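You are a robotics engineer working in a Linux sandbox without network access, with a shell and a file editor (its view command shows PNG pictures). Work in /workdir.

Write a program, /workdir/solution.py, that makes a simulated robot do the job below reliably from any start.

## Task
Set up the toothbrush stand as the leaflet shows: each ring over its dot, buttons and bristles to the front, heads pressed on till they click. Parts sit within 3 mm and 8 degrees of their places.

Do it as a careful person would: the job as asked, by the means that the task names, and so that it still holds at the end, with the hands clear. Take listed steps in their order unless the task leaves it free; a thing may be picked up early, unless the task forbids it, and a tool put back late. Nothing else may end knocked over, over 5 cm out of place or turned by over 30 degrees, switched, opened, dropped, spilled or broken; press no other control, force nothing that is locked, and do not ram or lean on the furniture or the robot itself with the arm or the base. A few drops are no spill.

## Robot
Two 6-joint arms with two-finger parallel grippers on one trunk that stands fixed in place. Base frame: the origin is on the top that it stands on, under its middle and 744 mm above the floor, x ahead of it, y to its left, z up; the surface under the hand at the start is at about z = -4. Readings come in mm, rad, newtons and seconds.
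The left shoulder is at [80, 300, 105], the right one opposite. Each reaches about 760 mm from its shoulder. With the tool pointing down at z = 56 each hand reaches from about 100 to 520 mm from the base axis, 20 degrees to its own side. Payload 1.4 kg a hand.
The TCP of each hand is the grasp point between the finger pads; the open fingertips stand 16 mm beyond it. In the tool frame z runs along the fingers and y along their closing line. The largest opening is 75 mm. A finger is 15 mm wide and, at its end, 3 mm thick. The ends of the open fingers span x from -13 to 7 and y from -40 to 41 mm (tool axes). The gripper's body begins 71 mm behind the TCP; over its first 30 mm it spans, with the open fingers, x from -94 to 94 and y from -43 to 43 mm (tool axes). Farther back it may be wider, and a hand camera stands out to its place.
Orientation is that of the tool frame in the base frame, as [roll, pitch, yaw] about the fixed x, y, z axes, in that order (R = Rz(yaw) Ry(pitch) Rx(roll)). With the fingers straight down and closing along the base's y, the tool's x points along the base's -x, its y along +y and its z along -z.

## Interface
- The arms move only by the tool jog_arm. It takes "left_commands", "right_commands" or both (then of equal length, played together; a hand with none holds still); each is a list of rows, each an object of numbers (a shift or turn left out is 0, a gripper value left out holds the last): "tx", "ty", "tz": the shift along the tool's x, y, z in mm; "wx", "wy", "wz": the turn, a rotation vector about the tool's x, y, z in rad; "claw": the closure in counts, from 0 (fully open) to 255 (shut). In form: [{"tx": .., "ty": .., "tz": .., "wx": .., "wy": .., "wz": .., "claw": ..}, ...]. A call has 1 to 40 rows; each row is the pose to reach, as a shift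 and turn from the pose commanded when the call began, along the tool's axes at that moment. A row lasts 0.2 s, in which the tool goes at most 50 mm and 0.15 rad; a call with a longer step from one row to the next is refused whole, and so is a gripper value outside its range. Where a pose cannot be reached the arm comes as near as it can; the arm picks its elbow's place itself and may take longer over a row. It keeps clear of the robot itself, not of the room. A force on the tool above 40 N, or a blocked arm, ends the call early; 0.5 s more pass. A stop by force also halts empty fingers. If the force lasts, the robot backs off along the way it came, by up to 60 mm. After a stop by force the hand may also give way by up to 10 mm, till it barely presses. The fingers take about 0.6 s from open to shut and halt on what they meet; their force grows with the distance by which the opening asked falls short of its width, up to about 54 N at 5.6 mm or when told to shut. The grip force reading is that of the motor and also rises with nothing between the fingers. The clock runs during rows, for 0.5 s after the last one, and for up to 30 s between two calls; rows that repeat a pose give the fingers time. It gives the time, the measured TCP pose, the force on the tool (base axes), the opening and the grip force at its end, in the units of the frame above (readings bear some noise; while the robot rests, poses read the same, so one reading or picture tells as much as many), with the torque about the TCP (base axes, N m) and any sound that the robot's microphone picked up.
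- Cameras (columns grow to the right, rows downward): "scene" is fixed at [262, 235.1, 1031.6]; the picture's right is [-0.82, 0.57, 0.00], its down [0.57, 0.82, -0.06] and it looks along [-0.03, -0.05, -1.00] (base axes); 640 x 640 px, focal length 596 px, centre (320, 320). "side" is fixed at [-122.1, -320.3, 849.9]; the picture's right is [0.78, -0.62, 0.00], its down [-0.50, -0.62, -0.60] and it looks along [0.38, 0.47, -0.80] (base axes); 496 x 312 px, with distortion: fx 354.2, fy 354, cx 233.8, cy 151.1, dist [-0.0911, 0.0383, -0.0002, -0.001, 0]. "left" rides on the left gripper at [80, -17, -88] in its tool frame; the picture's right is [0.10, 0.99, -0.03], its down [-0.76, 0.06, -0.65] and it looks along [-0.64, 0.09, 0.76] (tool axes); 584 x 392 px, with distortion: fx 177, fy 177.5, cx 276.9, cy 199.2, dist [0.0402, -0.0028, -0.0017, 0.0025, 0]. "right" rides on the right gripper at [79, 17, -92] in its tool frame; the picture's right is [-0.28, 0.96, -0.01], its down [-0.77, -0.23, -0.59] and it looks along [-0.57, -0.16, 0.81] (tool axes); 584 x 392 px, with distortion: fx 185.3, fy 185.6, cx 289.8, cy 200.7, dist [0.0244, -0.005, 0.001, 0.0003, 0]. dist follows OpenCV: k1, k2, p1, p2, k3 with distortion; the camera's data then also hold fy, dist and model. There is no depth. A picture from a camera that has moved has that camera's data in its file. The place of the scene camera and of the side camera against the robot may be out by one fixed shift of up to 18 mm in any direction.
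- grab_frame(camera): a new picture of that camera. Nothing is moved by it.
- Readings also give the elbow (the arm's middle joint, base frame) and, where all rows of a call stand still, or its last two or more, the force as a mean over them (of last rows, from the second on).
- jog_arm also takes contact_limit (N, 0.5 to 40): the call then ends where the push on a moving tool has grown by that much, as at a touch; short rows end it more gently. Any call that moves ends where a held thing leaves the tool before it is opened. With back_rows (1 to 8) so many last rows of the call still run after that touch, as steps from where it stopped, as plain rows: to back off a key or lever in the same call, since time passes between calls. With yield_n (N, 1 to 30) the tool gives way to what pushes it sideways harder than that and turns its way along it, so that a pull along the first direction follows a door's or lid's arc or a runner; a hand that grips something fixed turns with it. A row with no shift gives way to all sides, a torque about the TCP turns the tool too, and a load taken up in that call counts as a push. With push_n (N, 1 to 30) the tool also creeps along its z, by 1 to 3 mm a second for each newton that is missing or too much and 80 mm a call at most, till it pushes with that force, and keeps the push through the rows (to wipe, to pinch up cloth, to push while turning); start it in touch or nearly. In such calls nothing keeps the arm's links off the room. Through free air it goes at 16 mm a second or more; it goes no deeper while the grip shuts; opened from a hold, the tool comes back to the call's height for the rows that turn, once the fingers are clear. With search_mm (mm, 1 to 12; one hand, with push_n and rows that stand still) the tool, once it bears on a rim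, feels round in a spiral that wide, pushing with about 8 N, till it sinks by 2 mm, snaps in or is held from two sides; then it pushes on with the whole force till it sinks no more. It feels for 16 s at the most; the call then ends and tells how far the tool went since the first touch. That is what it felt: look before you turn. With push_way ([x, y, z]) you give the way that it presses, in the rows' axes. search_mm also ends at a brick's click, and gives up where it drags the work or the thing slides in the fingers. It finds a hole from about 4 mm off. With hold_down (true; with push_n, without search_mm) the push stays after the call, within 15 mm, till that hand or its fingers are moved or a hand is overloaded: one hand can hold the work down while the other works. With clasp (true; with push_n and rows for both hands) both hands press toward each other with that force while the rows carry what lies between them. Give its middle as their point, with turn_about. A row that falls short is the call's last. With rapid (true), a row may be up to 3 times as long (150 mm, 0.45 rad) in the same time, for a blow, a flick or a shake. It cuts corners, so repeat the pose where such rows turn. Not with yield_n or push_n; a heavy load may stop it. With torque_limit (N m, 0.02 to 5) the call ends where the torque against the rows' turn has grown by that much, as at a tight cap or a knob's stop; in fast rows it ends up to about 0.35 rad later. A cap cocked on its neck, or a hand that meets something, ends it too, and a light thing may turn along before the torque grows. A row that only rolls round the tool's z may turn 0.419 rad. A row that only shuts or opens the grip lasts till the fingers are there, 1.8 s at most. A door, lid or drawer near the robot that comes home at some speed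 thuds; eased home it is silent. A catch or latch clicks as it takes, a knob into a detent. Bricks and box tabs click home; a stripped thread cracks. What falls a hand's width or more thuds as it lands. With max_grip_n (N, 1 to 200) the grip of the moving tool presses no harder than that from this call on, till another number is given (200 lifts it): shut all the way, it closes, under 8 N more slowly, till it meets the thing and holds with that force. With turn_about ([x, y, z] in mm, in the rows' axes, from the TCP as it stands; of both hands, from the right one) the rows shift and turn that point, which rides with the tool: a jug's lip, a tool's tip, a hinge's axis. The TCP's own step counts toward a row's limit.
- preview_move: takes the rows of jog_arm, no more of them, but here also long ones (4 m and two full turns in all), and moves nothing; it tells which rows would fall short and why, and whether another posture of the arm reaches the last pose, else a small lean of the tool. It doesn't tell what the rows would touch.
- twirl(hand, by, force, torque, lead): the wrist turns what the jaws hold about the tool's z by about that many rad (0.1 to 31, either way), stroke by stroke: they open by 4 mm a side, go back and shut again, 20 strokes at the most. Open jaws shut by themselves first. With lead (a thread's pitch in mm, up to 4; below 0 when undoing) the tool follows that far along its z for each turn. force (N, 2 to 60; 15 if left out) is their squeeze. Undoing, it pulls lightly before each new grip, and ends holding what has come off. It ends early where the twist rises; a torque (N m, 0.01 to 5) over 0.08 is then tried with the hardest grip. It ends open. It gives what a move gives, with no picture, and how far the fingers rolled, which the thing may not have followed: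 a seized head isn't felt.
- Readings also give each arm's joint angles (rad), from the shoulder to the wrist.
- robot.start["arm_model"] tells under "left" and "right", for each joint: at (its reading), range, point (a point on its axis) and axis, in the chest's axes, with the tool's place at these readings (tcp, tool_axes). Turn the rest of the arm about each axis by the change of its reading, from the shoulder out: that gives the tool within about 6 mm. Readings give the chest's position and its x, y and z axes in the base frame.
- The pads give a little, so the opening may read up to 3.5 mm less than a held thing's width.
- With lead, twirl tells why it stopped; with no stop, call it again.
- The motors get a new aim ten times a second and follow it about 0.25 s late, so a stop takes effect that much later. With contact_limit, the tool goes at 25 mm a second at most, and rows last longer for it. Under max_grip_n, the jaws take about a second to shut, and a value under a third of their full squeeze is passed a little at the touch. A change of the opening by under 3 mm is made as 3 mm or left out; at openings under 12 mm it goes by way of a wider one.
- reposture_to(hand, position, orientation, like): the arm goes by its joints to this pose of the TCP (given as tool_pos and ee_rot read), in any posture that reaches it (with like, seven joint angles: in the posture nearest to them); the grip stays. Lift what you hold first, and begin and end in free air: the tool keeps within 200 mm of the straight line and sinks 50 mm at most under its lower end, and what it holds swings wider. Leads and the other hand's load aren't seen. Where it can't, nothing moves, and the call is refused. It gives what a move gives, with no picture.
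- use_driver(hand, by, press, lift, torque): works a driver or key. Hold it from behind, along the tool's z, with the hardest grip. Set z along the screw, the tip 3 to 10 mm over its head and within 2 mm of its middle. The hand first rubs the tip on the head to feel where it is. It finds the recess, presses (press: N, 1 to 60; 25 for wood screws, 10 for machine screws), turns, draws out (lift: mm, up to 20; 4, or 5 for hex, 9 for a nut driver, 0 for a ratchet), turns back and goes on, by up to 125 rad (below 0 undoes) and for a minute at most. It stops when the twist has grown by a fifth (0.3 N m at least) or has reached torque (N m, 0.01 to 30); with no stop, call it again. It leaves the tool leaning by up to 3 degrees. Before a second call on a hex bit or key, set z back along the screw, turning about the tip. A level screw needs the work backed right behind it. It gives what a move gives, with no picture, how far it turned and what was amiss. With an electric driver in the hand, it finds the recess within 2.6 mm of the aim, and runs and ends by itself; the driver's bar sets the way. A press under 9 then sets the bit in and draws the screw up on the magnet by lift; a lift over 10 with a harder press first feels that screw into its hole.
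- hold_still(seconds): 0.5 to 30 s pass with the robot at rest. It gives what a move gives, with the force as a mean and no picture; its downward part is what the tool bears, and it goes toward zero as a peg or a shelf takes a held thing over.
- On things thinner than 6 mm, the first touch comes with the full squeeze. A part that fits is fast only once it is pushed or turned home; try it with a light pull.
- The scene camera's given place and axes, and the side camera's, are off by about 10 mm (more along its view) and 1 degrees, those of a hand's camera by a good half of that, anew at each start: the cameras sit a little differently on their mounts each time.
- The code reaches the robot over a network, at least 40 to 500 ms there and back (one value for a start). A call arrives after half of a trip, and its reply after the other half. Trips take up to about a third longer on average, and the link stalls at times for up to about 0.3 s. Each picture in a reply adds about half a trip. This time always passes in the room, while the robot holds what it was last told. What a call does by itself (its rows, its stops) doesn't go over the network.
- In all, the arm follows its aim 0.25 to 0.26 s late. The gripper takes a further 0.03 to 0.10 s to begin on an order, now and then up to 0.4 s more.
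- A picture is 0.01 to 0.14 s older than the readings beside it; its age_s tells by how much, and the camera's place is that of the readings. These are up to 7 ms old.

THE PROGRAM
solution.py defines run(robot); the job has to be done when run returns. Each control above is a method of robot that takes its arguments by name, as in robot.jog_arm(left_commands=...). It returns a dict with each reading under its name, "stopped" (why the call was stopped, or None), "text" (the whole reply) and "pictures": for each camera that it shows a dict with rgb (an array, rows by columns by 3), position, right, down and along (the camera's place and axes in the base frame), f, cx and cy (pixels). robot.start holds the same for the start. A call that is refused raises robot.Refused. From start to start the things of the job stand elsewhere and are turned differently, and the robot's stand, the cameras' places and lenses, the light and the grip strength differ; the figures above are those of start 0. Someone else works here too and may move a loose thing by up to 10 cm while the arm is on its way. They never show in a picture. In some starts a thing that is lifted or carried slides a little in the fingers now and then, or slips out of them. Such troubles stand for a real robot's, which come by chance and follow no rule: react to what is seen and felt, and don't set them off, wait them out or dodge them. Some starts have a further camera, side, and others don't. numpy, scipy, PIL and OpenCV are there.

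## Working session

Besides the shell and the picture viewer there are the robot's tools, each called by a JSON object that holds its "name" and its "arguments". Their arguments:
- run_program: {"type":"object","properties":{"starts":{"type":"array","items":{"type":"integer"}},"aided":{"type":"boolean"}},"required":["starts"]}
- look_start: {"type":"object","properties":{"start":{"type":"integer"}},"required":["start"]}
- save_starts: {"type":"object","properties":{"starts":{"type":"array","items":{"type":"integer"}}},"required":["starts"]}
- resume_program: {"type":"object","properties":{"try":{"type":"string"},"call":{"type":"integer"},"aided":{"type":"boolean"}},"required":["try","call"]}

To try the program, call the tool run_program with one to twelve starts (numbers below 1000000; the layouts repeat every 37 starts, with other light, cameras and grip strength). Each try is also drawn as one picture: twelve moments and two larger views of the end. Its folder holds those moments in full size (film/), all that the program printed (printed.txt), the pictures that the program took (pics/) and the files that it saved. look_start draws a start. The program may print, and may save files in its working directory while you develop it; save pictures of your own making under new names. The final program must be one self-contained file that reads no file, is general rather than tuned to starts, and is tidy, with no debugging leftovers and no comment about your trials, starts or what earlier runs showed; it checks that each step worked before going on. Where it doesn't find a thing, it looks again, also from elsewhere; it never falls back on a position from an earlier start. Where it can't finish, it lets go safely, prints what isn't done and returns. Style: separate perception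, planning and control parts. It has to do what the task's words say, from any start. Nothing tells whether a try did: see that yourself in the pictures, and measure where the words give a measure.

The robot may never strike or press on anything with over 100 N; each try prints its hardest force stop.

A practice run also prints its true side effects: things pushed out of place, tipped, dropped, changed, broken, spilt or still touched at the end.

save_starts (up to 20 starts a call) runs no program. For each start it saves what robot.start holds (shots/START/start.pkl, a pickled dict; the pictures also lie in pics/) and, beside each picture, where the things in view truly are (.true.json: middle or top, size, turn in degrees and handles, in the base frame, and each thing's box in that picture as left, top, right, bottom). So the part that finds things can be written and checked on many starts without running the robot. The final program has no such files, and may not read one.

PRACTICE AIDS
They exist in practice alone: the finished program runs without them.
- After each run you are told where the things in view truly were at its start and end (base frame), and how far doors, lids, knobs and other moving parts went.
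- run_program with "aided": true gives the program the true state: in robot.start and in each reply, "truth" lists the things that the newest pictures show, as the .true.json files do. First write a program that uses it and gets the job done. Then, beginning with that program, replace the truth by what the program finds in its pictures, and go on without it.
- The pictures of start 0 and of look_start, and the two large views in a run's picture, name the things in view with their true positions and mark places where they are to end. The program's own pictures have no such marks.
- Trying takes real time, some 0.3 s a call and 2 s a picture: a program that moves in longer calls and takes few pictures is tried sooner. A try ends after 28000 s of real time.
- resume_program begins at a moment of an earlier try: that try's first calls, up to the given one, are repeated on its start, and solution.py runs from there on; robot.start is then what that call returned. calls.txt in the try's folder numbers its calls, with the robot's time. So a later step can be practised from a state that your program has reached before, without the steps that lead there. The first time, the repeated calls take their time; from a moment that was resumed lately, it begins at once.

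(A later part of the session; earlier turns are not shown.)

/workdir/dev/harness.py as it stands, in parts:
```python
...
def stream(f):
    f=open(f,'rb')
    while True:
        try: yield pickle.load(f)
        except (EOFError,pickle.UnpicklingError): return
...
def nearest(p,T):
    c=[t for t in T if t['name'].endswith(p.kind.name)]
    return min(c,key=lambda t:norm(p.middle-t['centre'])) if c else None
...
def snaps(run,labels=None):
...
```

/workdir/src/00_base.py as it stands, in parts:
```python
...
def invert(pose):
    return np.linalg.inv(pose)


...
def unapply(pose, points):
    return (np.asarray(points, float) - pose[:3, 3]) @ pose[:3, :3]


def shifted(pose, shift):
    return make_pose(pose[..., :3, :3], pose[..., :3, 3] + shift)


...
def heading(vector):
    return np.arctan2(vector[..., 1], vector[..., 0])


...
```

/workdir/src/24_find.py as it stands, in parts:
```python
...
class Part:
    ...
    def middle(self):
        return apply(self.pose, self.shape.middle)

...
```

{"name": "run_program", "arguments": {"starts": [2,4,9,20], "aided": true}}

```text
start 2: the program ran to its end; ended at 2781 s after 987 calls; force stops 0; side effects: none; picture: runs/021_start2/film.png
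truly, at the start (base frame, mm): toothbrush handle middle [315.0, 372.0, 73.0], turned -168.0 degrees; pink ring middle [341.0, 267.0, 4.0], turned -19.0 degrees; brush cover middle [138.0, -93.0, 5.0], turned -30.0 degrees; toothbrush handle middle [386.0, 359.0, 73.0], turned -128.0 degrees; teal ring middle [290.0, 309.0, 4.0], turned 9.0 degrees; brush cover middle [328.0, -155.0, 13.0], turned -136.0 degrees; toothbrush handle middle [456.0, 346.0, 73.0], turned 137.0 degrees; yellow ring middle [456.0, 255.0, 4.0], turned 163.0 degrees; brush cover middle [369.0, -123.0, 13.0], turned 20.0 degrees; mint rinsing cup middle [498.0, 136.0, 37.0], turned -112.0 degrees; mint rinsing cup middle [431.0, -50.0, 37.0], turned 59.0 degrees; brush head middle [210.0, -201.0, 35.0], turned -146.0 degrees; brush head middle [286.0, -207.0, 35.0], turned -127.0 degrees; brush head middle [354.0, -256.0, 35.0], turned -107.0 degrees; blue pyjama shorts middle [245.0, -479.0, 24.0], its own corners (two of the hem, then the upper outer ends) [[226.0, -524.0, -8.0], [344.0, -540.0, -7.0], [377.0, -435.0, -4.0], [234.0, -383.0, -6.0]], the middle of its top edge [324.0, -472.0, -7.0], 19% lying open; toothbrush stand middle [304.0, 68.0, 19.0], turned -100.0 degrees
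truly, at the end (base frame, mm): toothbrush handle middle [296.0, 315.0, 11.0], turned 60.0 degrees; pink ring middle [331.0, 252.0, 4.0], turned -17.0 degrees; brush cover middle [221.0, -67.0, 11.0], turned -80.0 degrees; toothbrush handle middle [306.0, 13.0, 91.0], turned -99.0 degrees; teal ring middle [315.0, 66.0, 141.0], turned -113.0 degrees; brush cover middle [313.0, 66.0, 205.0], turned -109.0 degrees; toothbrush handle middle [316.0, 66.0, 91.0], turned -103.0 degrees; yellow ring middle [306.0, 14.0, 141.0], turned 123.0 degrees; brush cover middle [304.0, 13.0, 205.0], turned 92.0 degrees; mint rinsing cup middle [326.0, 185.0, 54.0], turned -168.0 degrees; mint rinsing cup middle [283.0, -49.0, 54.0], turned 101.0 degrees; brush head middle [210.0, -201.0, 35.0], turned -146.0 degrees; brush head middle [314.0, 66.0, 180.0], turned -95.0 degrees; brush head middle [304.0, 13.0, 180.0], turned -100.0 degrees; blue pyjama shorts middle [245.0, -479.0, 24.0], its own corners (two of the hem, then the upper outer ends) [[226.0, -524.0, -8.0], [344.0, -540.0, -7.0], [376.0, -435.0, -4.0], [234.0, -383.0, -6.0]], the middle of its top edge [324.0, -472.0, -7.0], 18% lying open; green coupling middle [317.0, 551.0, 8.0], turned -110.0 degrees
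[209] white handle (middle): the white handle does not go down
[286] white handle (middle): the white handle is not where it should be
[590] white handle (left): no camera can get a clear view
[590] white handle (left): no camera can get a clear view
[590] white handle (left): no camera can get a clear view
[590] white handle (left): no camera can get a clear view
[594] white handle (left): no camera can get a clear view
[594] white handle (left): no camera can get a clear view
[594] white handle (left): no camera can get a clear view
[594] white handle (left): no camera can get a clear view
[594] white handle (left): no camera can get a clear view
[594] white handle (left): no camera can get a clear view
[594] white handle (left): no camera can get a clear view
[594] white handle (left): no camera can get a clear view
[634] teal ring (middle): the teal ring is not where it should be
[645] teal ring (middle): the pink ring seems to have been moved
[812] blue cover (middle): the left arm was stopped: stopped in row 10 (left hand): the held thing left the tool; the commanded pose is now the measured one
[903] mint cup (left): the white handle seems to have been moved
[987] Not done: white handle (left), pink ring (left), white head (left), blue cover (left).
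calls 987 cpu 239 real 3293 mem 438

start 4: the program ran to its end; ended at 5546 s after 2169 calls; force stops 1, the hardest at 45 N; side effects: none; picture: runs/021_start4/film.png
truly, at the start (base frame, mm): toothbrush handle middle [269.0, 348.0, 79.0], turned -47.0 degrees; pink ring middle [311.0, 244.0, 12.0], turned 162.0 degrees; brush cover middle [-6.0, -128.0, 12.0], turned 7.0 degrees; toothbrush handle middle [338.0, 337.0, 79.0], turned -31.0 degrees; teal ring middle [266.0, 244.0, 12.0], turned 25.0 degrees; brush cover middle [118.0, -29.0, 12.0], turned -53.0 degrees; toothbrush handle middle [406.0, 326.0, 79.0], turned 91.0 degrees; yellow ring middle [416.0, 235.0, 12.0], turned -95.0 degrees; brush cover middle [337.0, -186.0, 21.0], turned -1.0 degrees; mint rinsing cup middle [369.0, -6.0, 44.0], turned 26.0 degrees; mint rinsing cup middle [435.0, -179.0, 44.0], turned -173.0 degrees; brush head middle [179.0, -204.0, 42.0], turned -66.0 degrees; brush head middle [262.0, -225.0, 42.0], turned -54.0 degrees; brush head middle [316.0, -220.0, 42.0], turned -44.0 degrees; toothbrush work board middle [420.0, 29.0, 10.0], turned -99.0 degrees; toothbrush stand middle [265.0, 53.0, 26.0], turned -99.0 degrees
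truly, at the end (base frame, mm): toothbrush handle middle [276.0, 454.0, 10.0], turned 75.0 degrees; pink ring middle [313.0, 249.0, 12.0], turned 161.0 degrees; brush cover middle [-6.0, -128.0, 12.0], turned 7.0 degrees; toothbrush handle middle [392.0, 304.0, 25.0], turned 91.0 degrees; teal ring middle [270.0, 249.0, 12.0], turned 24.0 degrees; brush cover middle [11.0, -56.0, 12.0], turned -87.0 degrees; toothbrush handle middle [133.0, -30.0, 94.0], turned -106.0 degrees; yellow ring middle [420.0, 239.0, 12.0], turned -95.0 degrees; brush cover middle [338.0, -181.0, 21.0], turned -1.0 degrees; mint rinsing cup middle [41.0, -69.0, 22.0], turned -31.0 degrees; mint rinsing cup middle [44.0, 55.0, 21.0], turned 34.0 degrees; brush head middle [182.0, -199.0, 42.0], turned -69.0 degrees; brush head middle [263.0, -220.0, 42.0], turned -54.0 degrees; brush head middle [318.0, -215.0, 42.0], turned -45.0 degrees; blue pyjama shorts middle [213.0, -494.0, 32.0], its own corners (two of the hem, then the upper outer ends) [[195.0, -540.0, 1.0], [313.0, -553.0, 1.0], [343.0, -447.0, 4.0], [200.0, -398.0, 3.0]], the middle of its top edge [292.0, -485.0, 1.0], 19% lying open; green coupling middle [259.0, 597.0, 17.0], turned -113.0 degrees
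n get a clear view
[1093] white handle (middle): no camera can get a clear view
[1093] white handle (middle): no camera can get a clear view
[1093] white handle (middle): no camera can get a clear view
[1093] white handle (left): no camera can get a clear view
[1093] white handle (left): no camera can get a clear view
[1093] white handle (left): no camera can get a clear view
[1093] white handle (left): no camera can get a clear view
[1104] mint cup (left): the white handle seems to have been moved
[1111] mint cup (left): the white handle seems to have been moved
[1371] mint cup (left): the pink ring seems to have been moved
[1387] mint cup (left): the white handle seems to have been moved
[1419] mint cup (right): the mint cup is not where it should be
[1439] mint cup (right): the mint cup is not where it should be
[1525] mint cup (left): the blue cover seems to have been moved
[1593] mint cup (left): the mint cup is not where it should be
[1610] mint cup (right): the mint cup is not where it should be
[1721] mint cup (right): the mint cup is not where it should be
[1754] mint cup (right): the blue cover seems to have been moved
[1832] mint cup (right): the right arm was stopped: row 4 (row 4: the arm would meet the robot's body; short by 4.0 mm and 0.017 rad)
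[1834] mint cup (right): the right arm was stopped: stopped in row 7 (right hand): the held thing left the tool; the commanded pose is now the measured one
[1845] mint cup (left): the mint cup is not where it should be
[1920] mint cup (left): the fingers do not get to the mint cup
[1978] mint cup (left): the right arm was stopped: stopped in row 8 (right hand): the force on the tool passed its limit at 45 N (the readings are from after the stop); the commanded pose is now the measured one
[2033] mint cup (left): the right arm was stopped: row 6 (row 6: the arm would meet the robot's body; short by 3.0 mm and 0.0 rad)
[2089] mint cup (right): the right arm was stopped: row 4 (row 4: the arm would meet the robot's body; short by 4.0 mm and 0.0 rad)
[2119] mint cup (right): the mint cup is not where it should be
[2161] mint cup (right): the part cannot be gripped where it is
[2169] Not done: white handle (right), white handle (middle), white handle (left), yellow ring (right), teal ring (middle), pink ring (left), white head (left), white head (middle), white head (right), blue cover (left), blue cover (middle), blue cover (right), mint cup (left), mint cup (right).
calls 2169 cpu 486 real 7455 mem 445

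start 9: the program ran to its end; ended at 1815 s after 695 calls; force stops 1, the hardest at 40 N; side effects: none; picture: runs/021_start9/film.png
truly, at the start (base frame, mm): toothbrush handle middle [231.0, 392.0, 75.0], turned 135.0 degrees; pink ring middle [219.0, 328.0, 6.0], turned -173.0 degrees; brush cover middle [337.0, -142.0, 15.0], turned -16.0 degrees; toothbrush handle middle [301.0, 391.0, 75.0], turned 64.0 degrees; teal ring middle [350.0, 321.0, 6.0], turned -59.0 degrees; brush cover middle [194.0, -26.0, 15.0], turned -176.0 degrees; toothbrush handle middle [372.0, 390.0, 75.0], turned -167.0 degrees; yellow ring middle [277.0, 302.0, 6.0], turned -100.0 degrees; brush cover middle [419.0, -105.0, 15.0], turned -37.0 degrees; mint rinsing cup middle [440.0, 189.0, 39.0], turned 158.0 degrees; mint rinsing cup middle [444.0, 21.0, 39.0], turned -101.0 degrees; brush head middle [211.0, -226.0, 37.0], turned -112.0 degrees; brush head middle [287.0, -191.0, 37.0], turned -39.0 degrees; brush head middle [340.0, -186.0, 37.0], turned -106.0 degrees; blue pyjama shorts middle [296.0, -456.0, 26.0], its own corners (two of the hem, then the upper outer ends) [[285.0, -503.0, -5.0], [403.0, -500.0, -5.0], [419.0, -391.0, -2.0], [270.0, -363.0, -4.0]], the middle of its top edge [373.0, -436.0, -5.0], 19% lying open; toothbrush work board middle [428.0, 91.0, 4.0], turned -91.0 degrees
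truly, at the end (base frame, mm): toothbrush handle middle [179.0, 97.0, 17.0], turned -87.0 degrees; pink ring middle [219.0, 330.0, 6.0], turned -173.0 degrees; brush cover middle [337.0, -141.0, 15.0], turned -16.0 degrees; toothbrush handle middle [280.0, 47.0, 92.0], turned -84.0 degrees; teal ring middle [351.0, 322.0, 6.0], turned -59.0 degrees; brush cover middle [194.0, -24.0, 15.0], turned -176.0 degrees; toothbrush handle middle [380.0, 464.0, 11.0], turned -47.0 degrees; yellow ring middle [281.0, 47.0, 141.0], turned 87.0 degrees; brush cover middle [278.0, 48.0, 205.0], turned 15.0 degrees; mint rinsing cup middle [269.0, -18.0, 56.0], turned 172.0 degrees; mint rinsing cup middle [442.0, 458.0, 16.0], turned -93.0 degrees; brush head middle [279.0, 47.0, 181.0], turned -88.0 degrees; brush head middle [287.0, -189.0, 37.0], turned -40.0 degrees; brush head middle [341.0, -184.0, 37.0], turned -106.0 degrees; blue pyjama shorts middle [296.0, -456.0, 26.0], its own corners (two of the hem, then the upper outer ends) [[285.0, -503.0, -5.0], [403.0, -500.0, -5.0], [419.0, -391.0, -2.0], [270.0, -363.0, -4.0]], the middle of its top edge [373.0, -436.0, -5.0], 19% lying open; green coupling middle [202.0, 573.0, 10.0], turned -101.0 degrees
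[191] white handle (middle): the left arm was stopped: stopped in row 8 (left hand): the held thing left the tool; the commanded pose is now the measured one
[254] white handle (middle): the fingers do not get to the white handle
[278] white handle (middle): the fingers missed the white handle
[294] white handle (middle): the white handle is not where it should be
[354] white handle (left): the part cannot be gripped where it is
[363] white handle (left): the part cannot be gripped where it is
[371] white handle (middle): the part cannot be gripped where it is
[379] white handle (middle): the part cannot be gripped where it is
[383] white handle (left): the part cannot be gripped where it is
[391] white handle (left): the part cannot be gripped where it is
[399] white handle (middle): the part cannot be gripped where it is
[403] white handle (middle): the part cannot be gripped where it is
[411] white handle (left): the part cannot be gripped where it is
[415] white handle (left): the part cannot be gripped where it is
[432] yellow ring (right): the stand seems to have been moved
[601] mint cup (right): the left arm was stopped: row 1 (row 1: the arm can't take that pose from this posture; short by 0.0 mm and 0.052 rad)
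[655] mint cup (left): the left arm was stopped: row 1 (row 1: the arm can't take that pose from this posture; short by 0.0 mm and 0.052 rad)
[664] mint cup (left): the mint cup is not where it should be
[672] mint cup (left): the part cannot be gripped where it is
[676] mint cup (left): the part cannot be gripped where it is
[680] mint cup (left): the part cannot be gripped where it is
[684] mint cup (left): the part cannot be gripped where it is
[688] mint cup (left): the part cannot be gripped where it is
[695] Not done: white handle (middle), white handle (left), teal ring (middle), pink ring (left), white head (left), white head (middle), blue cover (left), blue cover (middle), mint cup (left).
calls 695 cpu 132 real 2392 mem 447

start 20: the program ran to its end; ended at 1304 s after 599 calls; force stops 0; side effects: none; picture: runs/021_start20/film.png
truly, at the start (base frame, mm): toothbrush handle middle [227.0, 32.0, 82.0], turned -155.0 degrees; pink ring middle [252.0, -61.0, 10.0], turned 40.0 degrees; brush cover middle [230.0, -582.0, 20.0], turned 26.0 degrees; toothbrush handle middle [302.0, 38.0, 82.0], turned -69.0 degrees; teal ring middle [285.0, -45.0, 10.0], turned 96.0 degrees; brush cover middle [240.0, -461.0, 20.0], turned -40.0 degrees; toothbrush handle middle [377.0, 44.0, 82.0], turned 129.0 degrees; yellow ring middle [389.0, -36.0, 10.0], turned 174.0 degrees; brush cover middle [420.0, -353.0, 20.0], turned -157.0 degrees; mint rinsing cup middle [427.0, -204.0, 45.0], turned 6.0 degrees; mint rinsing cup middle [492.0, -466.0, 45.0], turned 90.0 degrees; brush head middle [250.0, -595.0, 42.0], turned -85.0 degrees; brush head middle [323.0, -581.0, 42.0], turned -122.0 degrees; brush head middle [427.0, -569.0,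 42.0], turned -96.0 degrees; inlet block middle [450.0, 252.0, 45.0], turned -85.0 degrees; pink coupling middle [330.0, 265.0, 14.0], turned -95.0 degrees
truly, at the end (base frame, mm): toothbrush handle middle [305.0, -220.0, 100.0], turned -86.0 degrees; pink ring middle [305.0, -220.0, 153.0], turned 37.0 degrees; brush cover middle [303.0, -220.0, 220.0], turned 75.0 degrees; toothbrush handle middle [313.0, -332.0, 100.0], turned -86.0 degrees; teal ring middle [309.0, -276.0, 153.0], turned 63.0 degrees; brush cover middle [307.0, -275.0, 220.0], turned -59.0 degrees; toothbrush handle middle [309.0, -276.0, 100.0], turned -86.0 degrees; yellow ring middle [313.0, -332.0, 153.0], turned 126.0 degrees; brush cover middle [311.0, -332.0, 220.0], turned 118.0 degrees; mint rinsing cup middle [288.0, -153.0, 63.0], turned 92.0 degrees; mint rinsing cup middle [306.0, -402.0, 63.0], turned -10.0 degrees; brush head middle [311.0, -332.0, 194.0], turned -85.0 degrees; brush head middle [303.0, -220.0, 194.0], turned -85.0 degrees; brush head middle [308.0, -276.0, 194.0], turned -86.0 degrees; blue coupling middle [236.0, 257.0, 14.0], turned -95.0 degrees; toothbrush stand middle [297.0, -277.0, 26.0], turned -85.0 degrees
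[599] The toothbrush stand is set up.
calls 599 cpu 89 real 1643 mem 424
```

```bash
cd /workdir; grep -v "   press\|examine\|watch" runs/021_start2/log.txt | cut -c1-150 | sed -n 17,75p
```

```text
    white head [ 210 -203   37] y119 t0 s0.60 {d[ 0.2 -1.8  1.6] dy-5 t0}
78    found white handle [387 358  73] y142 t0 s0.67 {d[ 1.3 -1.   0.3] dy-0 t0}
78 plan white handle (right) left 0.81 True
84 at grip white handle [387 358  74] y142 t0 s0.67 {d[ 0.7 -0.9  0.7] dy-0 t0} 0.91 [ 0.1 -0.1  0.3]
85 gripped 22.70 26.01 [1.8 0.3 1. ]
87 lifted white handle [386 359  95] y142 t1 s0.67 {d[ 0.9 -1.1  0.2] dy-1 t2}
89 hover white handle [301  10 127] y169 t0 s0.67 {d[ 1.1 -0.9  0.8] dy-1 t1} 22.70
89    target 0.95 0.72 [ 1.06 -0.73 -1.11]
98    lower 20.00 [-0.58  0.85 -2.72] [ 2.3 -2.2  0. ]
99    lower 11.00 [ 0.07  1.3  -2.06] [ 1.2 -1.8  0.3]
100    lower -0.50 [0.29 0.98 0.3 ] [ 0.2 -0.9  0.9]
101 down white handle [306  13  91] y170 t0 s0.67 {d[ 1.3 -0.9 -0. ] dy-1 t1}
107    found white handle [305  13  91] y171 t0 s0.69 {d[ 0.4 -0.1 -0. ] dy-0 t0}
107 verify white handle (right) -1.35 1.23
111    found white handle [315 371  74] y103 t0 s0.61 {d[ 0.5 -0.7  0.9] dy1 t0}
111 plan white handle (middle) left 1.55 True
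117 at grip white handle [315 371  74] y103 t0 s0.61 {d[ 0.3 -0.7  1.1] dy1 t0} 0.85 [ 0.8 -0.1  0.1]
118 gripped 23.30 26.01 [0.2 1.1 1.2]
120 lifted white handle [315 372  98] y103 t0 s0.61 {d[0.4 0.4 0.2] dy1 t0}
122 hover white handle [314  67 127] y170 t0 s0.61 {d[ 0.3 -0.3  1. ] dy1 t1} 23.30
122    target 0.89 0.77 [ 0.53  0.3  -0.76]
125    lower 20.00 [-0.21  0.18 -1.7 ] [ 1.9 -2.6  0. ]
126    lower 11.00 [-0.87  0.12  0.94] [ 0.6 -0.4  0.6]
127    lower -0.50 [-0.99  0.34 12.33] [1.4 0.1 7.2]
128 jam white handle [313  67 103] y170 t1 s0.61 {d[-1.7 -1.  12.4] dy8 t1}
135    lower 20.00 [-0.42 -1.04  5.58] [ 0.6 -1.1  8.1]
136 jam white handle [316  67 117] y170 t0 s0.61 {d[ 0.4 -0.1 26.1] dy13 t1}
144    lower 20.00 [0.4  0.91 5.62] [ 1.2 -0.3  9.9]
145 jam white handle [313  65 117] y170 t0 s0.61 {d[-0.9 -0.8 26.2] dy13 t0}
153    lower 20.00 [ 0.42 -1.4   5.57] [ 1.  -0.2  9.5]
154 jam white handle [314  67 117] y170 t1 s0.61 {d[-0.9  0.4 26.1] dy13 t1}
164    lower 20.00 [-1.53  1.17  5.56] [0.3 0.  9.9]
165 jam white handle [316  66 117] y170 t0 s0.61 {d[-0.2  0.1 26.1] dy13 t0}
175    lower 20.00 [-1.6  -1.92  5.61] [-0.5 -1.8 10.6]
176 jam white handle [317  68 117] y170 t1 s0.61 {d[ 0.2  1.2 26.1] dy13 t1}
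185    lower 20.00 [ 1.89 -0.38  5.56] [0.2 0.4 9.9]
186 jam white handle [313  66 117] y170 t1 s0.61 {d[-0.6 -0.5 26.1] dy13 t1}
196    lower 20.00 [-0.66  1.94  5.69] [ 0.6  0.  10.1]
197 jam white handle [314  65 117] y170 t0 s0.61 {d[-0.8 -1.  26.2] dy13 t1}
207    lower 20.00 [1.7  1.68 5.97] [1.3 0.8 7. ]
208 jam white handle [312  64 118] y170 t1 s0.61 {d[-1.7 -0.6 26.5] dy13 t1}
209 PRINT white handle (middle): the white handle does not go down
211 hover white handle [329 356 101] y103 t6 s0.61 {d[-1.8  3.  26.5] dy13 t6} 21.30
220    lower 10.00 [ 12.78 -17.1   11.56] [-2.  -2.7 25.3]
221 jam white handle [324 358  95] y102 t5 s0.61 {d[-4.4  4.3 21.4] dy13 t9}
231    lower 10.00 [ 5.37 -7.8  10.8 ] [-2.1 -5.  31.7]
232 jam white handle [321 365  95] y102 t2 s0.61 {d[-6.3  5.7 20.8] dy12 t12}
242    lower 10.00 [-16.47   9.97   4.89] [-3.9  3.6 14.8]
243 jam white handle [298 379  89] y103 t2 s0.61 {d[-13.8   9.4  21.9] dy11 t33}
253    lower 10.00 [-16.66   6.25   4.89] [-6.4  4.4 20.7]
254 jam white handle [303 378  89] y103 t3 s0.61 {d[-12.8  10.5  21.9] dy11 t33}
264    lower 10.00 [ 16.46 -10.24  -8.5 ] [0.7 1.7 2.9]
265    lower 1.00 [ 3.5   7.54 -2.39] [ 0.5 -1.3  1.4]
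266    lower -0.50 [ -9.33 -21.64 -10.02] [ 0.8  1.  -0.6]
277 stand
277    stand 0.58 [ 1.65  0.79 -0.61]
282    found white handle [309 352  75] y-70 t0 s0.00 {d[18.7 42.3 63.8] dy-37 t91}
286    found white handle [309 353  76] y-33 t0 s0.00 {d[18.5 43.1 64.6] dy0 t91}
286 PRINT white handle (middle): the white handle is not where it should be
```

```bash
cd /workdir && for s in 4 9; do echo == $s; grep "hover\|jam\|lifted\|verify\|PRINT\|gripped\|plan " runs/021_start$s/log.txt | cut -c1-130 | sed -n 1,24p; done
```

```text
== 4
80 plan white handle (right) left 0.59 True
88 gripped 20.40 25.13 [ 0.4 -1.   0.3]
90 lifted white handle [271 350 104] y-136 t1 s0.50 {d[ 1.7  0.6 21.1] dy4 t1}
92 hover white handle [265   1 137] y171 t1 s0.50 {d[ 0.9 -1.6 21. ] dy4 t0} 19.60
103 jam white handle [271  -6 116] y171 t2 s0.50 {d[ 1.  -3.3 20.2] dy4 t4}
115 jam white handle [270  -6 116] y171 t2 s0.50 {d[ 0.7 -4.2 19.8] dy4 t3}
125 jam white handle [267   1 116] y171 t1 s0.50 {d[-0.3 -1.5 20.3] dy4 t1}
137 jam white handle [269   3 116] y171 t0 s0.50 {d[ 1.8 -0.9 20.3] dy4 t2}
149 jam white handle [267  -2 116] y171 t1 s0.50 {d[-0.2 -2.7 20.1] dy4 t0}
161 jam white handle [268  -2 116] y171 t0 s0.50 {d[ 0.3 -2.9 20.2] dy4 t0}
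173 jam white handle [268   2 117] y171 t2 s0.50 {d[ 0.8 -1.5 20.7] dy4 t2}
183 jam white handle [265   1 116] y171 t1 s0.50 {d[ 0.1 -2.2 20.4] dy4 t2}
193 jam white handle [266   4 117] y171 t2 s0.50 {d[ 0.5 -1.1 20.8] dy4 t3}
194 PRINT white handle (right): the white handle does not go down
196 hover white handle [256 334 113] y-136 t3 s0.50 {d[-2.5  3.1 19.9] dy4 t11} 19.60
206 jam white handle [298 328 105] y-138 t10 s0.50 {d[ 8.9  1.  13.4] dy-2 t13}
217 jam white handle [307 328 100] y-138 t10 s0.50 {d[10.8  0.3  9.1] dy-1 t18}
228 jam white handle [289 348 101] y-135 t7 s0.50 {d[13.2 -1.2 10.7] dy2 t21}
240 jam white handle [294 346  93] y-136 t7 s0.50 {d[12.2 -3.9  4.2] dy1 t27}
251 jam white handle [295 349  96] y-134 t6 s0.50 {d[15.3 -2.6  6.9] dy3 t27}
282 PRINT white handle (right): the white handle is not where it should be
424 PRINT white handle (right): the white handle is not where it should be
432 plan white handle (right) left 1.00 True
441 gripped 21.40 25.13 [-0.6  0.3  2. ]
== 9
82 plan white handle (right) left 0.60 True
89 gripped 21.70 25.63 [-0.5 -0.8  2.6]
91 lifted white handle [299 389  98] y-27 t0 s0.73 {d[-1.9 -2.2  0.7] dy-1 t0}
94 hover white handle [276  41 131] y179 t0 s0.73 {d[-1.6 -0.5  1.3] dy-1 t0} 21.70
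106 verify white handle (right) -0.71 0.71
110 plan white handle (middle) left 1.13 True
118 gripped 22.00 25.63 [-1.1 -0.9 -0.1]
120 lifted white handle [228 391 100] y45 t0 s0.79 {d[-2.7 -1.9  1.1] dy0 t1}
122 hover white handle [274  82 140] y179 t4 s0.79 {d[-1.5 -6.  29.3] dy4 t20} 20.10
132 jam white handle [273  65 130] y178 t9 s0.79 {d[-2.4 -9.6 24.9] dy3 t31}
143 jam white handle [273  67 129] y178 t9 s0.79 {d[-2.1 -9.8 24.1] dy2 t32}
154 jam white handle [272  68 127] y179 t7 s0.79 {d[-3.6 -9.5 21.8] dy3 t33}
165 jam white handle [272  72 124] y178 t7 s0.79 {d[-4.  -8.1 18. ] dy2 t32}
176 jam white handle [277  78 127] y178 t5 s0.79 {d[-1.5 -7.5 18.5] dy2 t30}
187 jam white handle [276  75 121] y179 t7 s0.79 {d[-2.2 -7.4 15.3] dy2 t34}
191 PRINT white handle (middle): the left arm was stopped: stopped in row 8 (left hand): the held thing left the tool; the command
242 plan white handle (middle) left 1.53 True
254 PRINT white handle (middle): the fingers do not get to the white handle
264 plan white handle (middle) left 2.51 True
276 gripped 0.00 25.63 [-0.1  0.  -0.9]
278 PRINT white handle (middle): the fingers missed the white handle
294 PRINT white handle (middle): the white handle is not where it should be
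354 PRINT white handle (left): the part cannot be gripped where it is
363 PRINT white handle (left): the part cannot be gripped where it is
```

```bash
cd /workdir/dev && grep -v "   press\|examine\|watch" ../runs/021_start4/log.txt | cut -c1-150 | sed -n 17,24p; python3 trace.py 021_start4 84 92 | sed -n 1,12p | cut -c1-200;  python3 trace.py 021_start9 117 122 | sed -n 1,8p | cut -c1-200; python3 trace.py 021_start2 124 136 | sed -n 1,14p | cut -c1-200; grep -h "lifted\|hover\|^[0-9]* down" ../runs/021_start{2,9,20}/log.txt | grep -v handle | sed 's/\[[^]]*\] y[-0-9]* t[0-9]* s[0-9.]*//' | awk '{printf "%s; ", $0} /down/{print ""}' | cut -c1-220
```

```text
    mint cup [369  -5  46] y0 t0 s0.63 {d[-0.2  0.8  2.1] t0}
80    found white handle [269 348  80] y-136 t0 s0.50 {d[0.4 0.4 1.1] dy1 t0}
80 plan white handle (right) left 0.59 True
87 at grip white handle [269 348  80] y-136 t0 s0.50 {d[0.3 0.3 1.2] dy1 t0} 0.65 [ 0.3 -0.4  1.4]
88 gripped 20.40 25.13 [ 0.4 -1.   0.3]
90 lifted white handle [271 350 104] y-136 t1 s0.50 {d[ 1.7  0.6 21.1] dy4 t1}
92 hover white handle [265   1 137] y171 t1 s0.50 {d[ 0.9 -1.6 21. ] dy4 t0} 19.60
92    target 0.97 0.29 [-0.11 -0.66 -0.45]
84 jog_ l 9 194.5 [268.5 351.3 102.4] [0.7, 0.2, -0.3] 38.9   
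85 jog_ l 4 196.1 [269.8 349.1 101. ] [0.5, -0.1, 1.0] 38.9   
86 jog_ l 5 197.9 [268.5 350.8 100.5] [0.3, -0.4, 1.4] 38.9   
87 grab l 0 197.9 [268.5 350.8 100.5] [0.3, -0.4, 1.4] 38.9   
88 jog_ l 3 199.8 [268.5 350.8 100.5] [0.4, -1.0, 0.3] 20.4   
89 jog_ l 7 202.0 [270.1 351.3 124.7] [0.3, -0.6, -1.6] 19.7  | handle [269 348  79]->[269 349  83] y-47->-50 t1  
90 grab l 0 202.0 [270.1 351.3 124.7] [0.3, -0.6, -1.6] 19.7   
91 jog_ l 23 207.8 [265.6  -3.8 159.6] [-1.2, 1.7, -0.1] 19.6  | handle [269 349  83]->[264   3 116] y-50->-103 t0  
92 grab l 0 207.8 [265.6  -3.8 159.6] [-1.2, 1.7, -0.1] 19.6   
264 jog_ l 3 555.0 [275.5 352.5  99.5] [0.0, 0.6, -0.9] 38.6  | handle [246 357  66]->[276 453  11] y-52->42 t91  
265 jog_ l 19 559.6 [263.3 369.3 135.5] [0.0, -0.5, -0.4] 38.6  | handle [276 453  11]->[276 454  10] y42->75 t91  
276 jog_ l 18 596.9 [367.8 347.6 179.4] [0.1, -0.2, 0.6] 38.6  | handle [338 337  79]->[353 345  79] y-31->-33 t15  
117 grab l 0 270.7 [229.1 392.7  93.9] [-1.8, -0.5, -1.9] 39.7  | handle [277  40  92]->[278  41  92] y-90->-90 t0  
118 jog_ l 3 272.7 [229.3 392.7  93.8] [-1.1, -0.9, -0.1] 22.0  | handle [231 392  75]->[231 393  75] y135->135 t0  
119 jog_ l 7 274.9 [229.7 391.6 117.9] [0.2, -0.8, -1.0] 22.0  | handle [231 393  75]->[231 393  99] y135->135 t1  
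120 grab l 0 274.9 [229.7 391.6 117.9] [0.2, -0.8, -1.0] 22.0   
121 jog_ l 38 283.9 [276.3  85.1 161. ] [-1.1, 0.1, 5.1] 20.1  | handle [231 393  99]->[275  88 111] y135->-95 t20 | board [428  91   4]->[429  91   4] y-91->-91 t0  
122 grab l 0 283.9 [276.3  85.1 161. ] [-1.1, 0.1, 5.1] 20.1   
123 jog_ l 5 286.1 [277.7  81.1 158.3] [-1.0, -2.6, 10.3] 20.1  | handle [275  88 111]->[275  84 109] y-95->-95 t24  
124 jog_ l 7 288.3 [277.4  77.2 156.3] [-2.6, -3.7, 10.4] 20.1  | handle [275  84 109]->[275  80 108] y-95->-95 t26  
124 jog_ l 4 298.6 [315.2  69.6 134.3] [1.8, -1.3, 0.2] 23.3  | handle [314  66 117]->[315  65 115] y-101->-101 t1 | handle [305  14  91]->[305  13  91] y-99->-99 t0  
125 jog_ l 4 300.4 [315.7  70.5 128.9] [1.9, -2.6, 0.0] 23.3  | handle [315  65 115]->[315  66 109] y-101->-101 t0  
126 jog_ l 5 302.3 [314.8  70.3 122.5] [0.6, -0.4, 0.6] 22.2  | handle [315  66 109]->[316  67  91] y-101->-108 t1  
127 jog_ l 7 304.7 [313.9  72.1 121.7] [1.4, 0.1, 7.2] 22.2  | handle [316  67  91]->[315  68  91] y-108->-108 t1  
128 grab l 0 304.7 [313.9  72.1 121.7] [1.4, 0.1, 7.2] 22.2   
129 jog_ l 8 307.9 [316.2  71.1 139.3] [-1.6, 1.0, -2.7] 21.3  | handle [315  68  91]->[315  66  94] y-108->-113 t0  
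130 jog_ l 4 309.8 [317.7  71.5 137.3] [0.4, 0.4, -0.4] 21.3  | handle [315  66  94]->[317  66  92] y-113->-113 t1  
131 jog_ l 5 311.9 [318.   72.2 136.2] [1.1, -2.6, 1.4] 21.3  | handle [317  66  92]->[316  66  91] y-113->-113 t1  
132 jog_ l 4 313.6 [317.8  72.4 136. ] [-0.1, -1.2, 3.0] 21.3  | handle [316  66  91]->[316  67  91] y-113->-113 t1  
133 jog_ l 4 315.4 [317.7  72.4 135.9] [-0.7, 0.8, 3.5] 21.3   
134 jog_ l 4 317.2 [317.7  72.4 135.7] [-0.9, 0.9, 3.6] 21.3   
135 jog_ l 5 319.1 [317.8  72.3 135.6] [0.6, -1.1, 8.1] 21.3   
136 grab l 0 319.1 [317.8  72.3 135.6] [0.6, -1.1, 8.1] 21.3   
138 jog_ l 4 323.4 [314.7  69.4 139.7] [-1.0, 1.0, -1.9] 21.3  | handle [316  67  91]->[315  65  94] y-113->-113 t0  
609 lifted yellow ring  {d[-0.5  0.1  1.6] t1}; 611 hover yellow ring  {d[-0.7  0.4  3.2] t1} 19.60; 620 down yellow ring  {d[-0.1  0.3  2.5] t1}; 
676 lifted teal ring  {d[0.8 0.8 1.6] t0}; 678 hover teal ring  {d[ 1.3 -0.1  1.3] t2} 19.10; 693 down teal ring  {d[1.6 0.1 0.9] t4}; 
714 lifted white head  {d[-0.7 -0.7  1.4] dy-1 t1}; 716 hover white head  {d[ 0.7 -1.7  0.7] dy-5 t1} 12.80; 723 down white head  {d[-0.5 -1.4  1.7] dy-5 t1}; 
755 lifted white head  {d[ 0.1 -0.1  1.9] dy-1 t1}; 757 hover white head  {d[-0.7 -0.9  1.9] dy-1 t1} 12.80; 763 down white head  {d[-0.4 -1.1  1.5] dy-1 t1}; 
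810 lifted blue cover  {d[ 1.1 -0.7  1.1] t0}; 837 lifted blue cover  {d[ 0.3 -0.4  0.6] t0}; 839 hover blue cover  {d[-1.   0.   0.9] t0} 22.00; 851 down blue cover  {d[-1.1 -0.5  0.6] t1}; 
877 lifted blue cover  {d[-0.8  0.5  0.8] t1}; 879 hover blue cover  {d[-1.5 -0.2  1. ] t1} 22.00; 889 down blue cover  {d[-0.3 -0.2  1.1] t1}; 
925 lifted mint cup  {d[-0.6  0.8  0.7] t2}; 927 hover mint cup  {d[0.8 0.8 1.6] t2} 49.30; 935 down mint cup  {d[ 0.6 -0.6  1. ] t1}; 
965 lifted mint cup  {d[-1.5 -0.5  3.7] t0}; 967 hover mint cup  {d[-1.4 -0.6  4.6] t1} 49.70; 973 down mint cup  {d[-0.8 -0.3  3.6] t1}; 
430 lifted yellow ring  {d[-1.5  0.5  2.1] t2}; 432 hover yellow ring  {d[-0.8 -0.9  2.1] t0} 18.90; 434 hover yellow ring  {d[-0.9  0.9  2.6] t6} 18.90; 467 lifted yellow ring  {d[-1.   0.3  2.9] t2}; 470 hover yellow r
504 lifted white head  {d[-0.3 -0.8  2.9] dy-3 t1}; 506 hover white head  {d[ 0.7 -1.9  1.5] dy-3 t0} 12.70; 517 down white head  {d[-0.5 -1.1  1.9] dy-3 t1}; 
550 lifted blue cover  {d[-0.7 -0.1  1.9] t0}; 552 hover blue cover  {d[-2.1 -1.2  1.3] t1} 21.70; 561 down blue cover  {d[-0.6 -2.3  2. ] t1}; 
591 lifted mint cup  {d[-2.3 -0.5  2.7] t1}; 593 hover mint cup  {d[-2.3 -2.7  2.9] t5} 48.40; 599 down mint cup  {d[-0.2 -1.3  2.7] t1}; 
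622 lifted mint cup  {d[-2.  -0.3  1.2] t1}; 625 hover mint cup  {d[-1.9 -0.4  3.2] t1} 47.40; 653 down mint cup  {d[ 3.9 -7.9 -2.4] t18}; 
244 lifted yellow ring  {d[0.4 0.  2.5] t0}; 246 hover yellow ring  {d[-1.6  0.1  3.3] t1} 20.10; 254 down yellow ring  {d[-1.1  0.2  3.4] t0}; 
275 lifted teal ring  {d[-1.3  0.   2.4] t0}; 277 hover teal ring  {d[-2.   0.1  2.6] t1} 20.80; 283 down teal ring  {d[-2.7 -0.4  2.8] t0}; 
303 lifted pink ring  {d[-1.2  1.1  2.4] t0}; 305 hover pink ring  {d[-2.3 -0.   2.8] t0} 20.50; 311 down pink ring  {d[-2.3  0.3  2.7] t0}; 
332 lifted white head  {d[-0.6 -2.   0.5] dy-0 t0}; 334 hover white head  {d[1.6 0.8 0.9] dy-0 t0} 13.00; 341 down white head  {d[0.6 1.1 1.3] dy-1 t0}; 
376 lifted white head  {d[-1.1 -1.9  2. ] dy-0 t1}; 378 hover white head  {d[ 0.8 -0.1  2.6] dy-1 t0} 13.30; 383 down white head  {d[0.2 1.1 2.1] dy0 t0}; 
416 lifted white head  {d[-1.2 -0.4  1.4] dy-1 t0}; 418 hover white head  {d[-0.8  0.5  1.8] dy-0 t0} 13.30; 424 down white head  {d[-0.1  1.3  1.2] dy0 t0}; 
457 lifted blue cover  {d[-3.1 -0.2  1.7] t0}; 459 hover blue cover  {d[-1.6 -0.1  1.4] t0} 22.90; 468 down blue cover  {d[-1.4  0.1  1.7] t0}; 
488 lifted blue cover  {d[-1.8 -1.2  1.1] t0}; 490 hover blue cover  {d[-1.7  0.3  1.6] t0} 22.90; 498 down blue cover  {d[-1.  -0.1  1.3] t0}; 
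517 lifted blue cover  {d[-1.7 -1.3  1.7] t1}; 519 hover blue cover  {d[-2.6  0.1  2.2] t1} 23.20; 527 down blue cover  {d[-1.7 -0.6  2.2] t1}; 
548 lifted mint cup  {d[ 0.5 -1.   1.5] t1}; 550 hover mint cup  {d[-0.8  1.3  2.7] t1} 51.10; 557 down mint cup  {d[-1.8  2.1  1.6] t1}; 
577 lifted mint cup  {d[-0.9 -0.3  1. ] t0}; 579 hover mint cup  {d[-2.8 -1.2  2. ] t1} 51.10; 584 down mint cup  {d[-2.4 -1.4  1.8] t0}; 
```

```bash
cd /workdir/dev && cat > t53.py <<'E'
from harness import *
for run in sys.argv[1:]:
    for l,n,V,S,p,T in snaps(run,('at grip','lifted','hover')):
        if p.kind is not HANDLE or n>200: break
        t=nearest(p,T); v=V[0]
        if l=='at grip':
            P=shifted(p.pose,t['centre']-p.middle); G=invert(P)@v.tool
            print('\n',run,n,'tcp z %.1f'%(G[2,3]/S.site.scale),'lean %.0f'%np.degrees(np.arctan2(G[2,0],-G[2,2])),'bearing %.0f'%np.degrees(heading(G[:3,1])),'axis in tool',unapply(G,92*S.site.scale*UP).round(1),end=' ')
        else: print('%.1f/%.1f'%(v.opening-27.2*S.site.scale,p.middle[2]-t['centre'][2]),end=' ')
E
python3 t53.py 018_start2 021_start2 018_start4 021_start4 018_start9 021_start9 021_start20; grep -h max_grip ../runs/018_start4/calls.txt | head -2;  python3 - <<'E'
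from harness import *
for run in ('018_start4','021_start4'):
    for n,(name,k,r) in enumerate(itertools.islice(stream(f'../runs/{run}/calls.pkl'),1,95),1):
        if n>85 and name=='jog_arm': print(n,{a:b for a,b in k.items() if 'comm' not in a},k['left_commands'][0].get('claw'),r['left_gripper_width'],r['left_gripper_force'])
E
```

```text
 018_start2 88 tcp z 100.1 lean -30 bearing -82 axis in tool [ 1.7 -0.6  8. ] -3.3/1.0 -3.3/0.7 
 018_start2 120 tcp z 97.9 lean -12 bearing -38 axis in tool [-0.5  0.3  5.9] -3.3/0.4 -3.3/-0.1 
 018_start2 150 tcp z 98.9 lean -12 bearing -30 axis in tool [-0.1 -0.7  6.8] -3.6/-0.8 -3.6/0.4 
 021_start2 84 tcp z 98.8 lean -24 bearing -82 axis in tool [ 0.9 -0.1  6.7] -3.3/0.2 -3.3/0.8 
 021_start2 117 tcp z 99.1 lean -12 bearing -45 axis in tool [ 0.3 -0.3  6.8] -2.7/0.2 -2.7/1.0 
 018_start4 86 tcp z 98.9 lean -30 bearing -143 axis in tool [ 0.9 -0.4  6.8] -4.5/1.2 -4.5/0.4 
 018_start4 114 tcp z 97.2 lean -36 bearing 180 axis in tool [ 0.  -0.6  6. ] -3.4/0.3 -3.5/0.9 
 018_start4 149 tcp z 96.5 lean -24 bearing 180 axis in tool [0.4 0.3 4.4] -3.4/-1.1 -3.5/-0.9 
 021_start4 87 tcp z 99.7 lean -24 bearing -150 axis in tool [ 1.3 -0.6  7.2] -5.4/21.1 -5.5/21.0 -5.5/19.9 
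 018_start9 88 tcp z 100.3 lean -24 bearing -158 axis in tool [ 0.8 -1.5  8.2] -3.9/1.3 -3.9/1.9 
 018_start9 118 tcp z 98.7 lean -0 bearing -15 axis in tool [-1.7  1.6  6.4] -3.6/1.4 -3.6/1.3 
 018_start9 148 tcp z 99.3 lean -12 bearing -38 axis in tool [-1.3 -0.   7.3] -3.3/0.9 -3.3/1.9 
 021_start9 88 tcp z 99.3 lean -24 bearing -157 axis in tool [-0.6 -1.6  7.8] -3.9/0.7 -3.9/1.3 
 021_start9 117 tcp z 99.3 lean 6 bearing -15 axis in tool [-1.2  2.5  6.8] -3.6/1.1 -5.5/29.3 
 021_start20 93 tcp z 99.1 lean -24 bearing -82 axis in tool [ 1.5 -1.6  7.1] -3.5/1.1 -3.5/1.7 
 021_start20 126 tcp z 97.3 lean -36 bearing 157 axis in tool [0.9 1.2 5.8] -3.9/0.1 -3.9/1.1 
 021_start20 152 tcp z 97.8 lean -36 bearing -143 axis in tool [-0.5 -0.9  7.5] -4.5/1.5 -4.5/1.8 
 021_start20 188 tcp z 99.0 lean -6 bearing 7 axis in tool [ 0.2 -0.9  7. ] -3.9/0.5 -3.9/1.4 87 {'max_grip_n': 200} 255.0 20.7 58.8
88 {} None 20.7 59.0
90 {} None 20.7 59.4
92 {} None 20.7 58.6
93 {} None 20.7 59.1
94 {} None 20.7 58.8
86 {} None 38.9 0.0
88 {'max_grip_n': 200} 255.0 20.4 59.2
89 {} None 19.7 59.2
91 {} None 19.6 58.7
93 {} None 19.6 58.6
94 {} None 19.6 59.0
```

```bash
cd /workdir/dev && grep -h "lifted\|hover\|^[0-9]* down\|gripped" ../runs/021_start4/log.txt | sed 's/y[-0-9]* t[0-9]* s[0-9.]*//' | cut -c1-100 | sed -n 5,30p;  grep -h "lifted\|hover\|^[0-9]* down\|gripped" ../runs/021_start2/log.txt | sed 's/y[-0-9]* t[0-9]* s[0-9.]*//' | cut -c1-100 | sed -n 9,16p; grep "^6[2-5][0-9] " ../runs/021_start9/log.txt | cut -c1-120; sed -n 1,60p ../src/10_robot_shape.py
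```

```text
441 gripped 21.40 25.13 [-0.6  0.3  2. ]
443 lifted white handle [406 328 104]  {d[-1.7  1.1 12.4] dy-3 t7}
446 hover white handle [268   4 135]  {d[ 0.1  0.4 13.3] dy-4 t8} 21.10
560 hover white handle [394 331 103]  {d[-2.5 -4.9 10.3] dy-4 t10} 21.00
662 hover white handle [401 326  97]  {d[-4.7 -4.4  4.6] dy7 t10} 21.30
758 hover white handle [403 325  95]  {d[-5.1 -4.   4.4] dy7 t10} 21.10
919 gripped 21.80 25.13 [ 1.3 -0.5  3.6]
921 lifted white handle [342 288  40]  {d[-0.   2.2  2.8] dy73 t90}
924 hover white handle [268  58 128]  {d[ 0.9  2.2 -0.3] dy90 t3} 21.80
936 down white handle [278  58  96]  {d[ 1.3  2.2 -0.4] dy91 t1}
1400 gripped 47.20 48.31 [1.1 0.8 2.4]
1402 lifted mint cup [ 435 -177   57]  {d[-0.  -1.2  0.9] t1}
1404 hover mint cup [246 -61  82]  {d[-0.5 -0.7  1.8] t1} 47.20
1409 down mint cup [248 -57  63]  {d[-0.  -0.2  1.5] t0}
1503 gripped 47.70 48.31 [1.  0.2 4. ]
1505 lifted mint cup [371  -5  58]  {d[ 1.4 -1.8  0.9] t1}
1507 hover mint cup [245 -60  80]  {d[ 3.4  8.6 -1.4] t18} 47.50
1512 down mint cup [251 -53  65]  {d[ 4.8 10.6 -2.6] t21}
1552 gripped 46.30 48.31 [-1.1 -0.8  0.1]
1554 lifted mint cup [ 215 -127   47]  {d[ 0.3 -0.2  1.6] t86}
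1557 hover mint cup [ 410 -260   59]  {d[-0.2 -1.1  1.6] t1} 46.30
1573 gripped 46.80 48.31 [1.4 1.1 1.2]
1575 lifted mint cup [ 411 -260   60]  {d[-1.2 -1.1  0.8] t1}
1577 hover mint cup [279 172  83]  {d[-0.4 -2.1 -0.3] t1} 46.80
1582 down mint cup [284 175  67]  {d[ 0.6 -0.3  0.1] t3}
2161 PRINT mint cup (right): the part cannot be gripped where it is
400 gripped 23.80 26.01 [-2.2 -0.4  0. ]
402 lifted white handle [454 347  97]  {d[-0.9  0.8  0.8] dy0 t0}
405 hover white handle [316  67 125]  {d[0.5 0.2 1.7] dy-0 t1} 23.80
413 down white handle [316  64  92]  {d[ 0.6 -1.1  0.8] dy-0 t0}
427 gripped 21.80 26.01 [ 0.1 -0.6  0.7]
429 lifted white handle [314  67 127]  {d[-0.7 -0.8  2.4] dy2 t1}
431 hover white handle [315  68 125]  {d[ 0.3 -0.5  2.2] dy2 t1} 21.80
439 down white handle [316  65  93]  {d[ 0.6 -0.3  2.3] dy2 t0}
620 gripped 47.40 49.26 [-1.   0.2  0.3]
622 lifted mint cup [445  24  55] y0 t1 s0.70 {d[-2.  -0.3  1.2] t1}
625 hover mint cup [270 218  79] y-53 t0 s0.70 {d[-1.9 -0.4  3.2] t1} 47.40
625    target 0.75 0.69 [ 0.17 -0.17 -0.05]
633    lower 6.00 [3.61 9.5  2.04] [-0.8 -0.3  3.6]
634    lower -0.50 [5.78 4.91 8.58] [-1.4  0.8  9.7]
635 jam mint cup [276 222  66] y-53 t1 s0.70 {d[-1.3 -3.   2. ] t5}
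643    lower 6.00 [4.08 9.16 2.17] [0.1 0.4 4.3]
644    lower -0.50 [12.12 -2.81  5.98] [-0.3 -0.6  5.9]
645 jam mint cup [283 213  63] y-53 t2 s0.70 {d[ 3.2 -8.5 -1.6] t16}
651    lower 6.00 [-1.36  0.18 -0.98] [-0.3 -0.2  0.2]
652    lower -0.50 [ 2.56 -0.13  4.24] [-0.4 -1.1  5.1]
653 down mint cup [271 219  62] y-53 t1 s0.70 {d[ 3.9 -7.9 -2.4] t18}
655 PRINT mint cup (left): the left arm was stopped: row 1 (row 1: the arm can't take that pose from this posture; short


class Hull:
    """A convex piece of the robot."""

    def __init__(self, corners):
        self.corners = np.array(corners, float)
        self.faces = ConvexHull(self.corners)
        ends = self.corners[self.faces.simplices]
        self.rim = np.unique(np.linspace(ends, np.roll(ends, 1, 1), 5).reshape(-1, 3).round(3), axis=0)

    @classmethod
    def box(cls, xs, ys, zs):
        return cls(list(itertools.product(xs, ys, zs)))

    @classmethod
    def loft(cls, *sections):
        """The hull of rectangles, each given by its x range, y range and z."""
        return cls([(x, y, z) for xs, ys, z in sections for x in xs for y in ys])

    @functools.cache
    def skin(self, spacing, padding):
        """Points all over the surface, some way out from it."""
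        points = []
        for (first, *rest), plane in zip(self.corners[self.faces.simplices], self.faces.equations):
            shares = np.linspace(0, 1, int(2 * norm(rest - first).max() / spacing) + 2)
            shares = np.array([pair for pair in itertools.product(shares, shares) if sum(pair) < 1.001])
            points.append(first + shares @ (rest - first) + padding * plane[:3])
        points = np.vstack(points)
        points = points[np.argsort(-norm(points - self.corners.mean(0)))]
        return points[np.unique(np.floor(points / spacing), axis=0, return_index=True)[1]]


class ArmShape:
    """The room that an arm takes up."""

    FINGER = (((-3, 5), 3, 16), ((-30, 6), 7.5, -9), ((-54, 6), 17, -30), ((-96, 6), 26, -48), ((-96, 6), 27, -66))
    PALM, NECK = Hull.box((-96, 8), (-44, 44), (-95, -63)), Hull.box((-76, -12), (-32, 32), (-200, -92))
    LINK_WIDTHS = ((36, 44), (34, 36), (34, 36))
    SKINS = ((4, 0), (7, 0), (9, 1)) * 2 + ((11, 2), (8, 3), (8, 3), (11, 2)) + ((18, 6),) * 3

    def __init__(self, kinematics, mount):
        self.kinematics = kinematics
        self.fingers = [(side, Hull.loft(*[(xs, (0, side * thick), z) for xs, thick, z in sections]))
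                        for side in (-1, 1) for sections in (self.FINGER[:2], self.FINGER[1:3], self.FINGER[2:])]
        housing = apply(mount, Hull.box((-15, 15), (-12, 22), (-34, 0)).corners)
        strut = Hull.box((-7, 7), (-7, 7), (-7, 7)).corners
        self.camera = (Hull(housing), Hull(np.vstack([strut + housing.mean(0), strut + [-15, 0, -125]])))
        self.links = [Hull.box((-thick, thick), (-wide, wide), (-thick, length + thick))
                      for (thick, wide), length in zip(self.LINK_WIDTHS, kinematics.lengths[1:])]

    def hand(self, tool, opening):
        """The gripper's hulls, each with its pose."""
        return ([(hull, tool @ make_pose(position=(0, side * opening / 2, 0))) for side, hull in self.fingers]
                + [(self.PALM, tool)])

    def limbs(self, joints):
        points, axes, _ = self.kinematics.frames(joints)
        pieces = []
        for k, hull in enumerate(self.links, 1):
```

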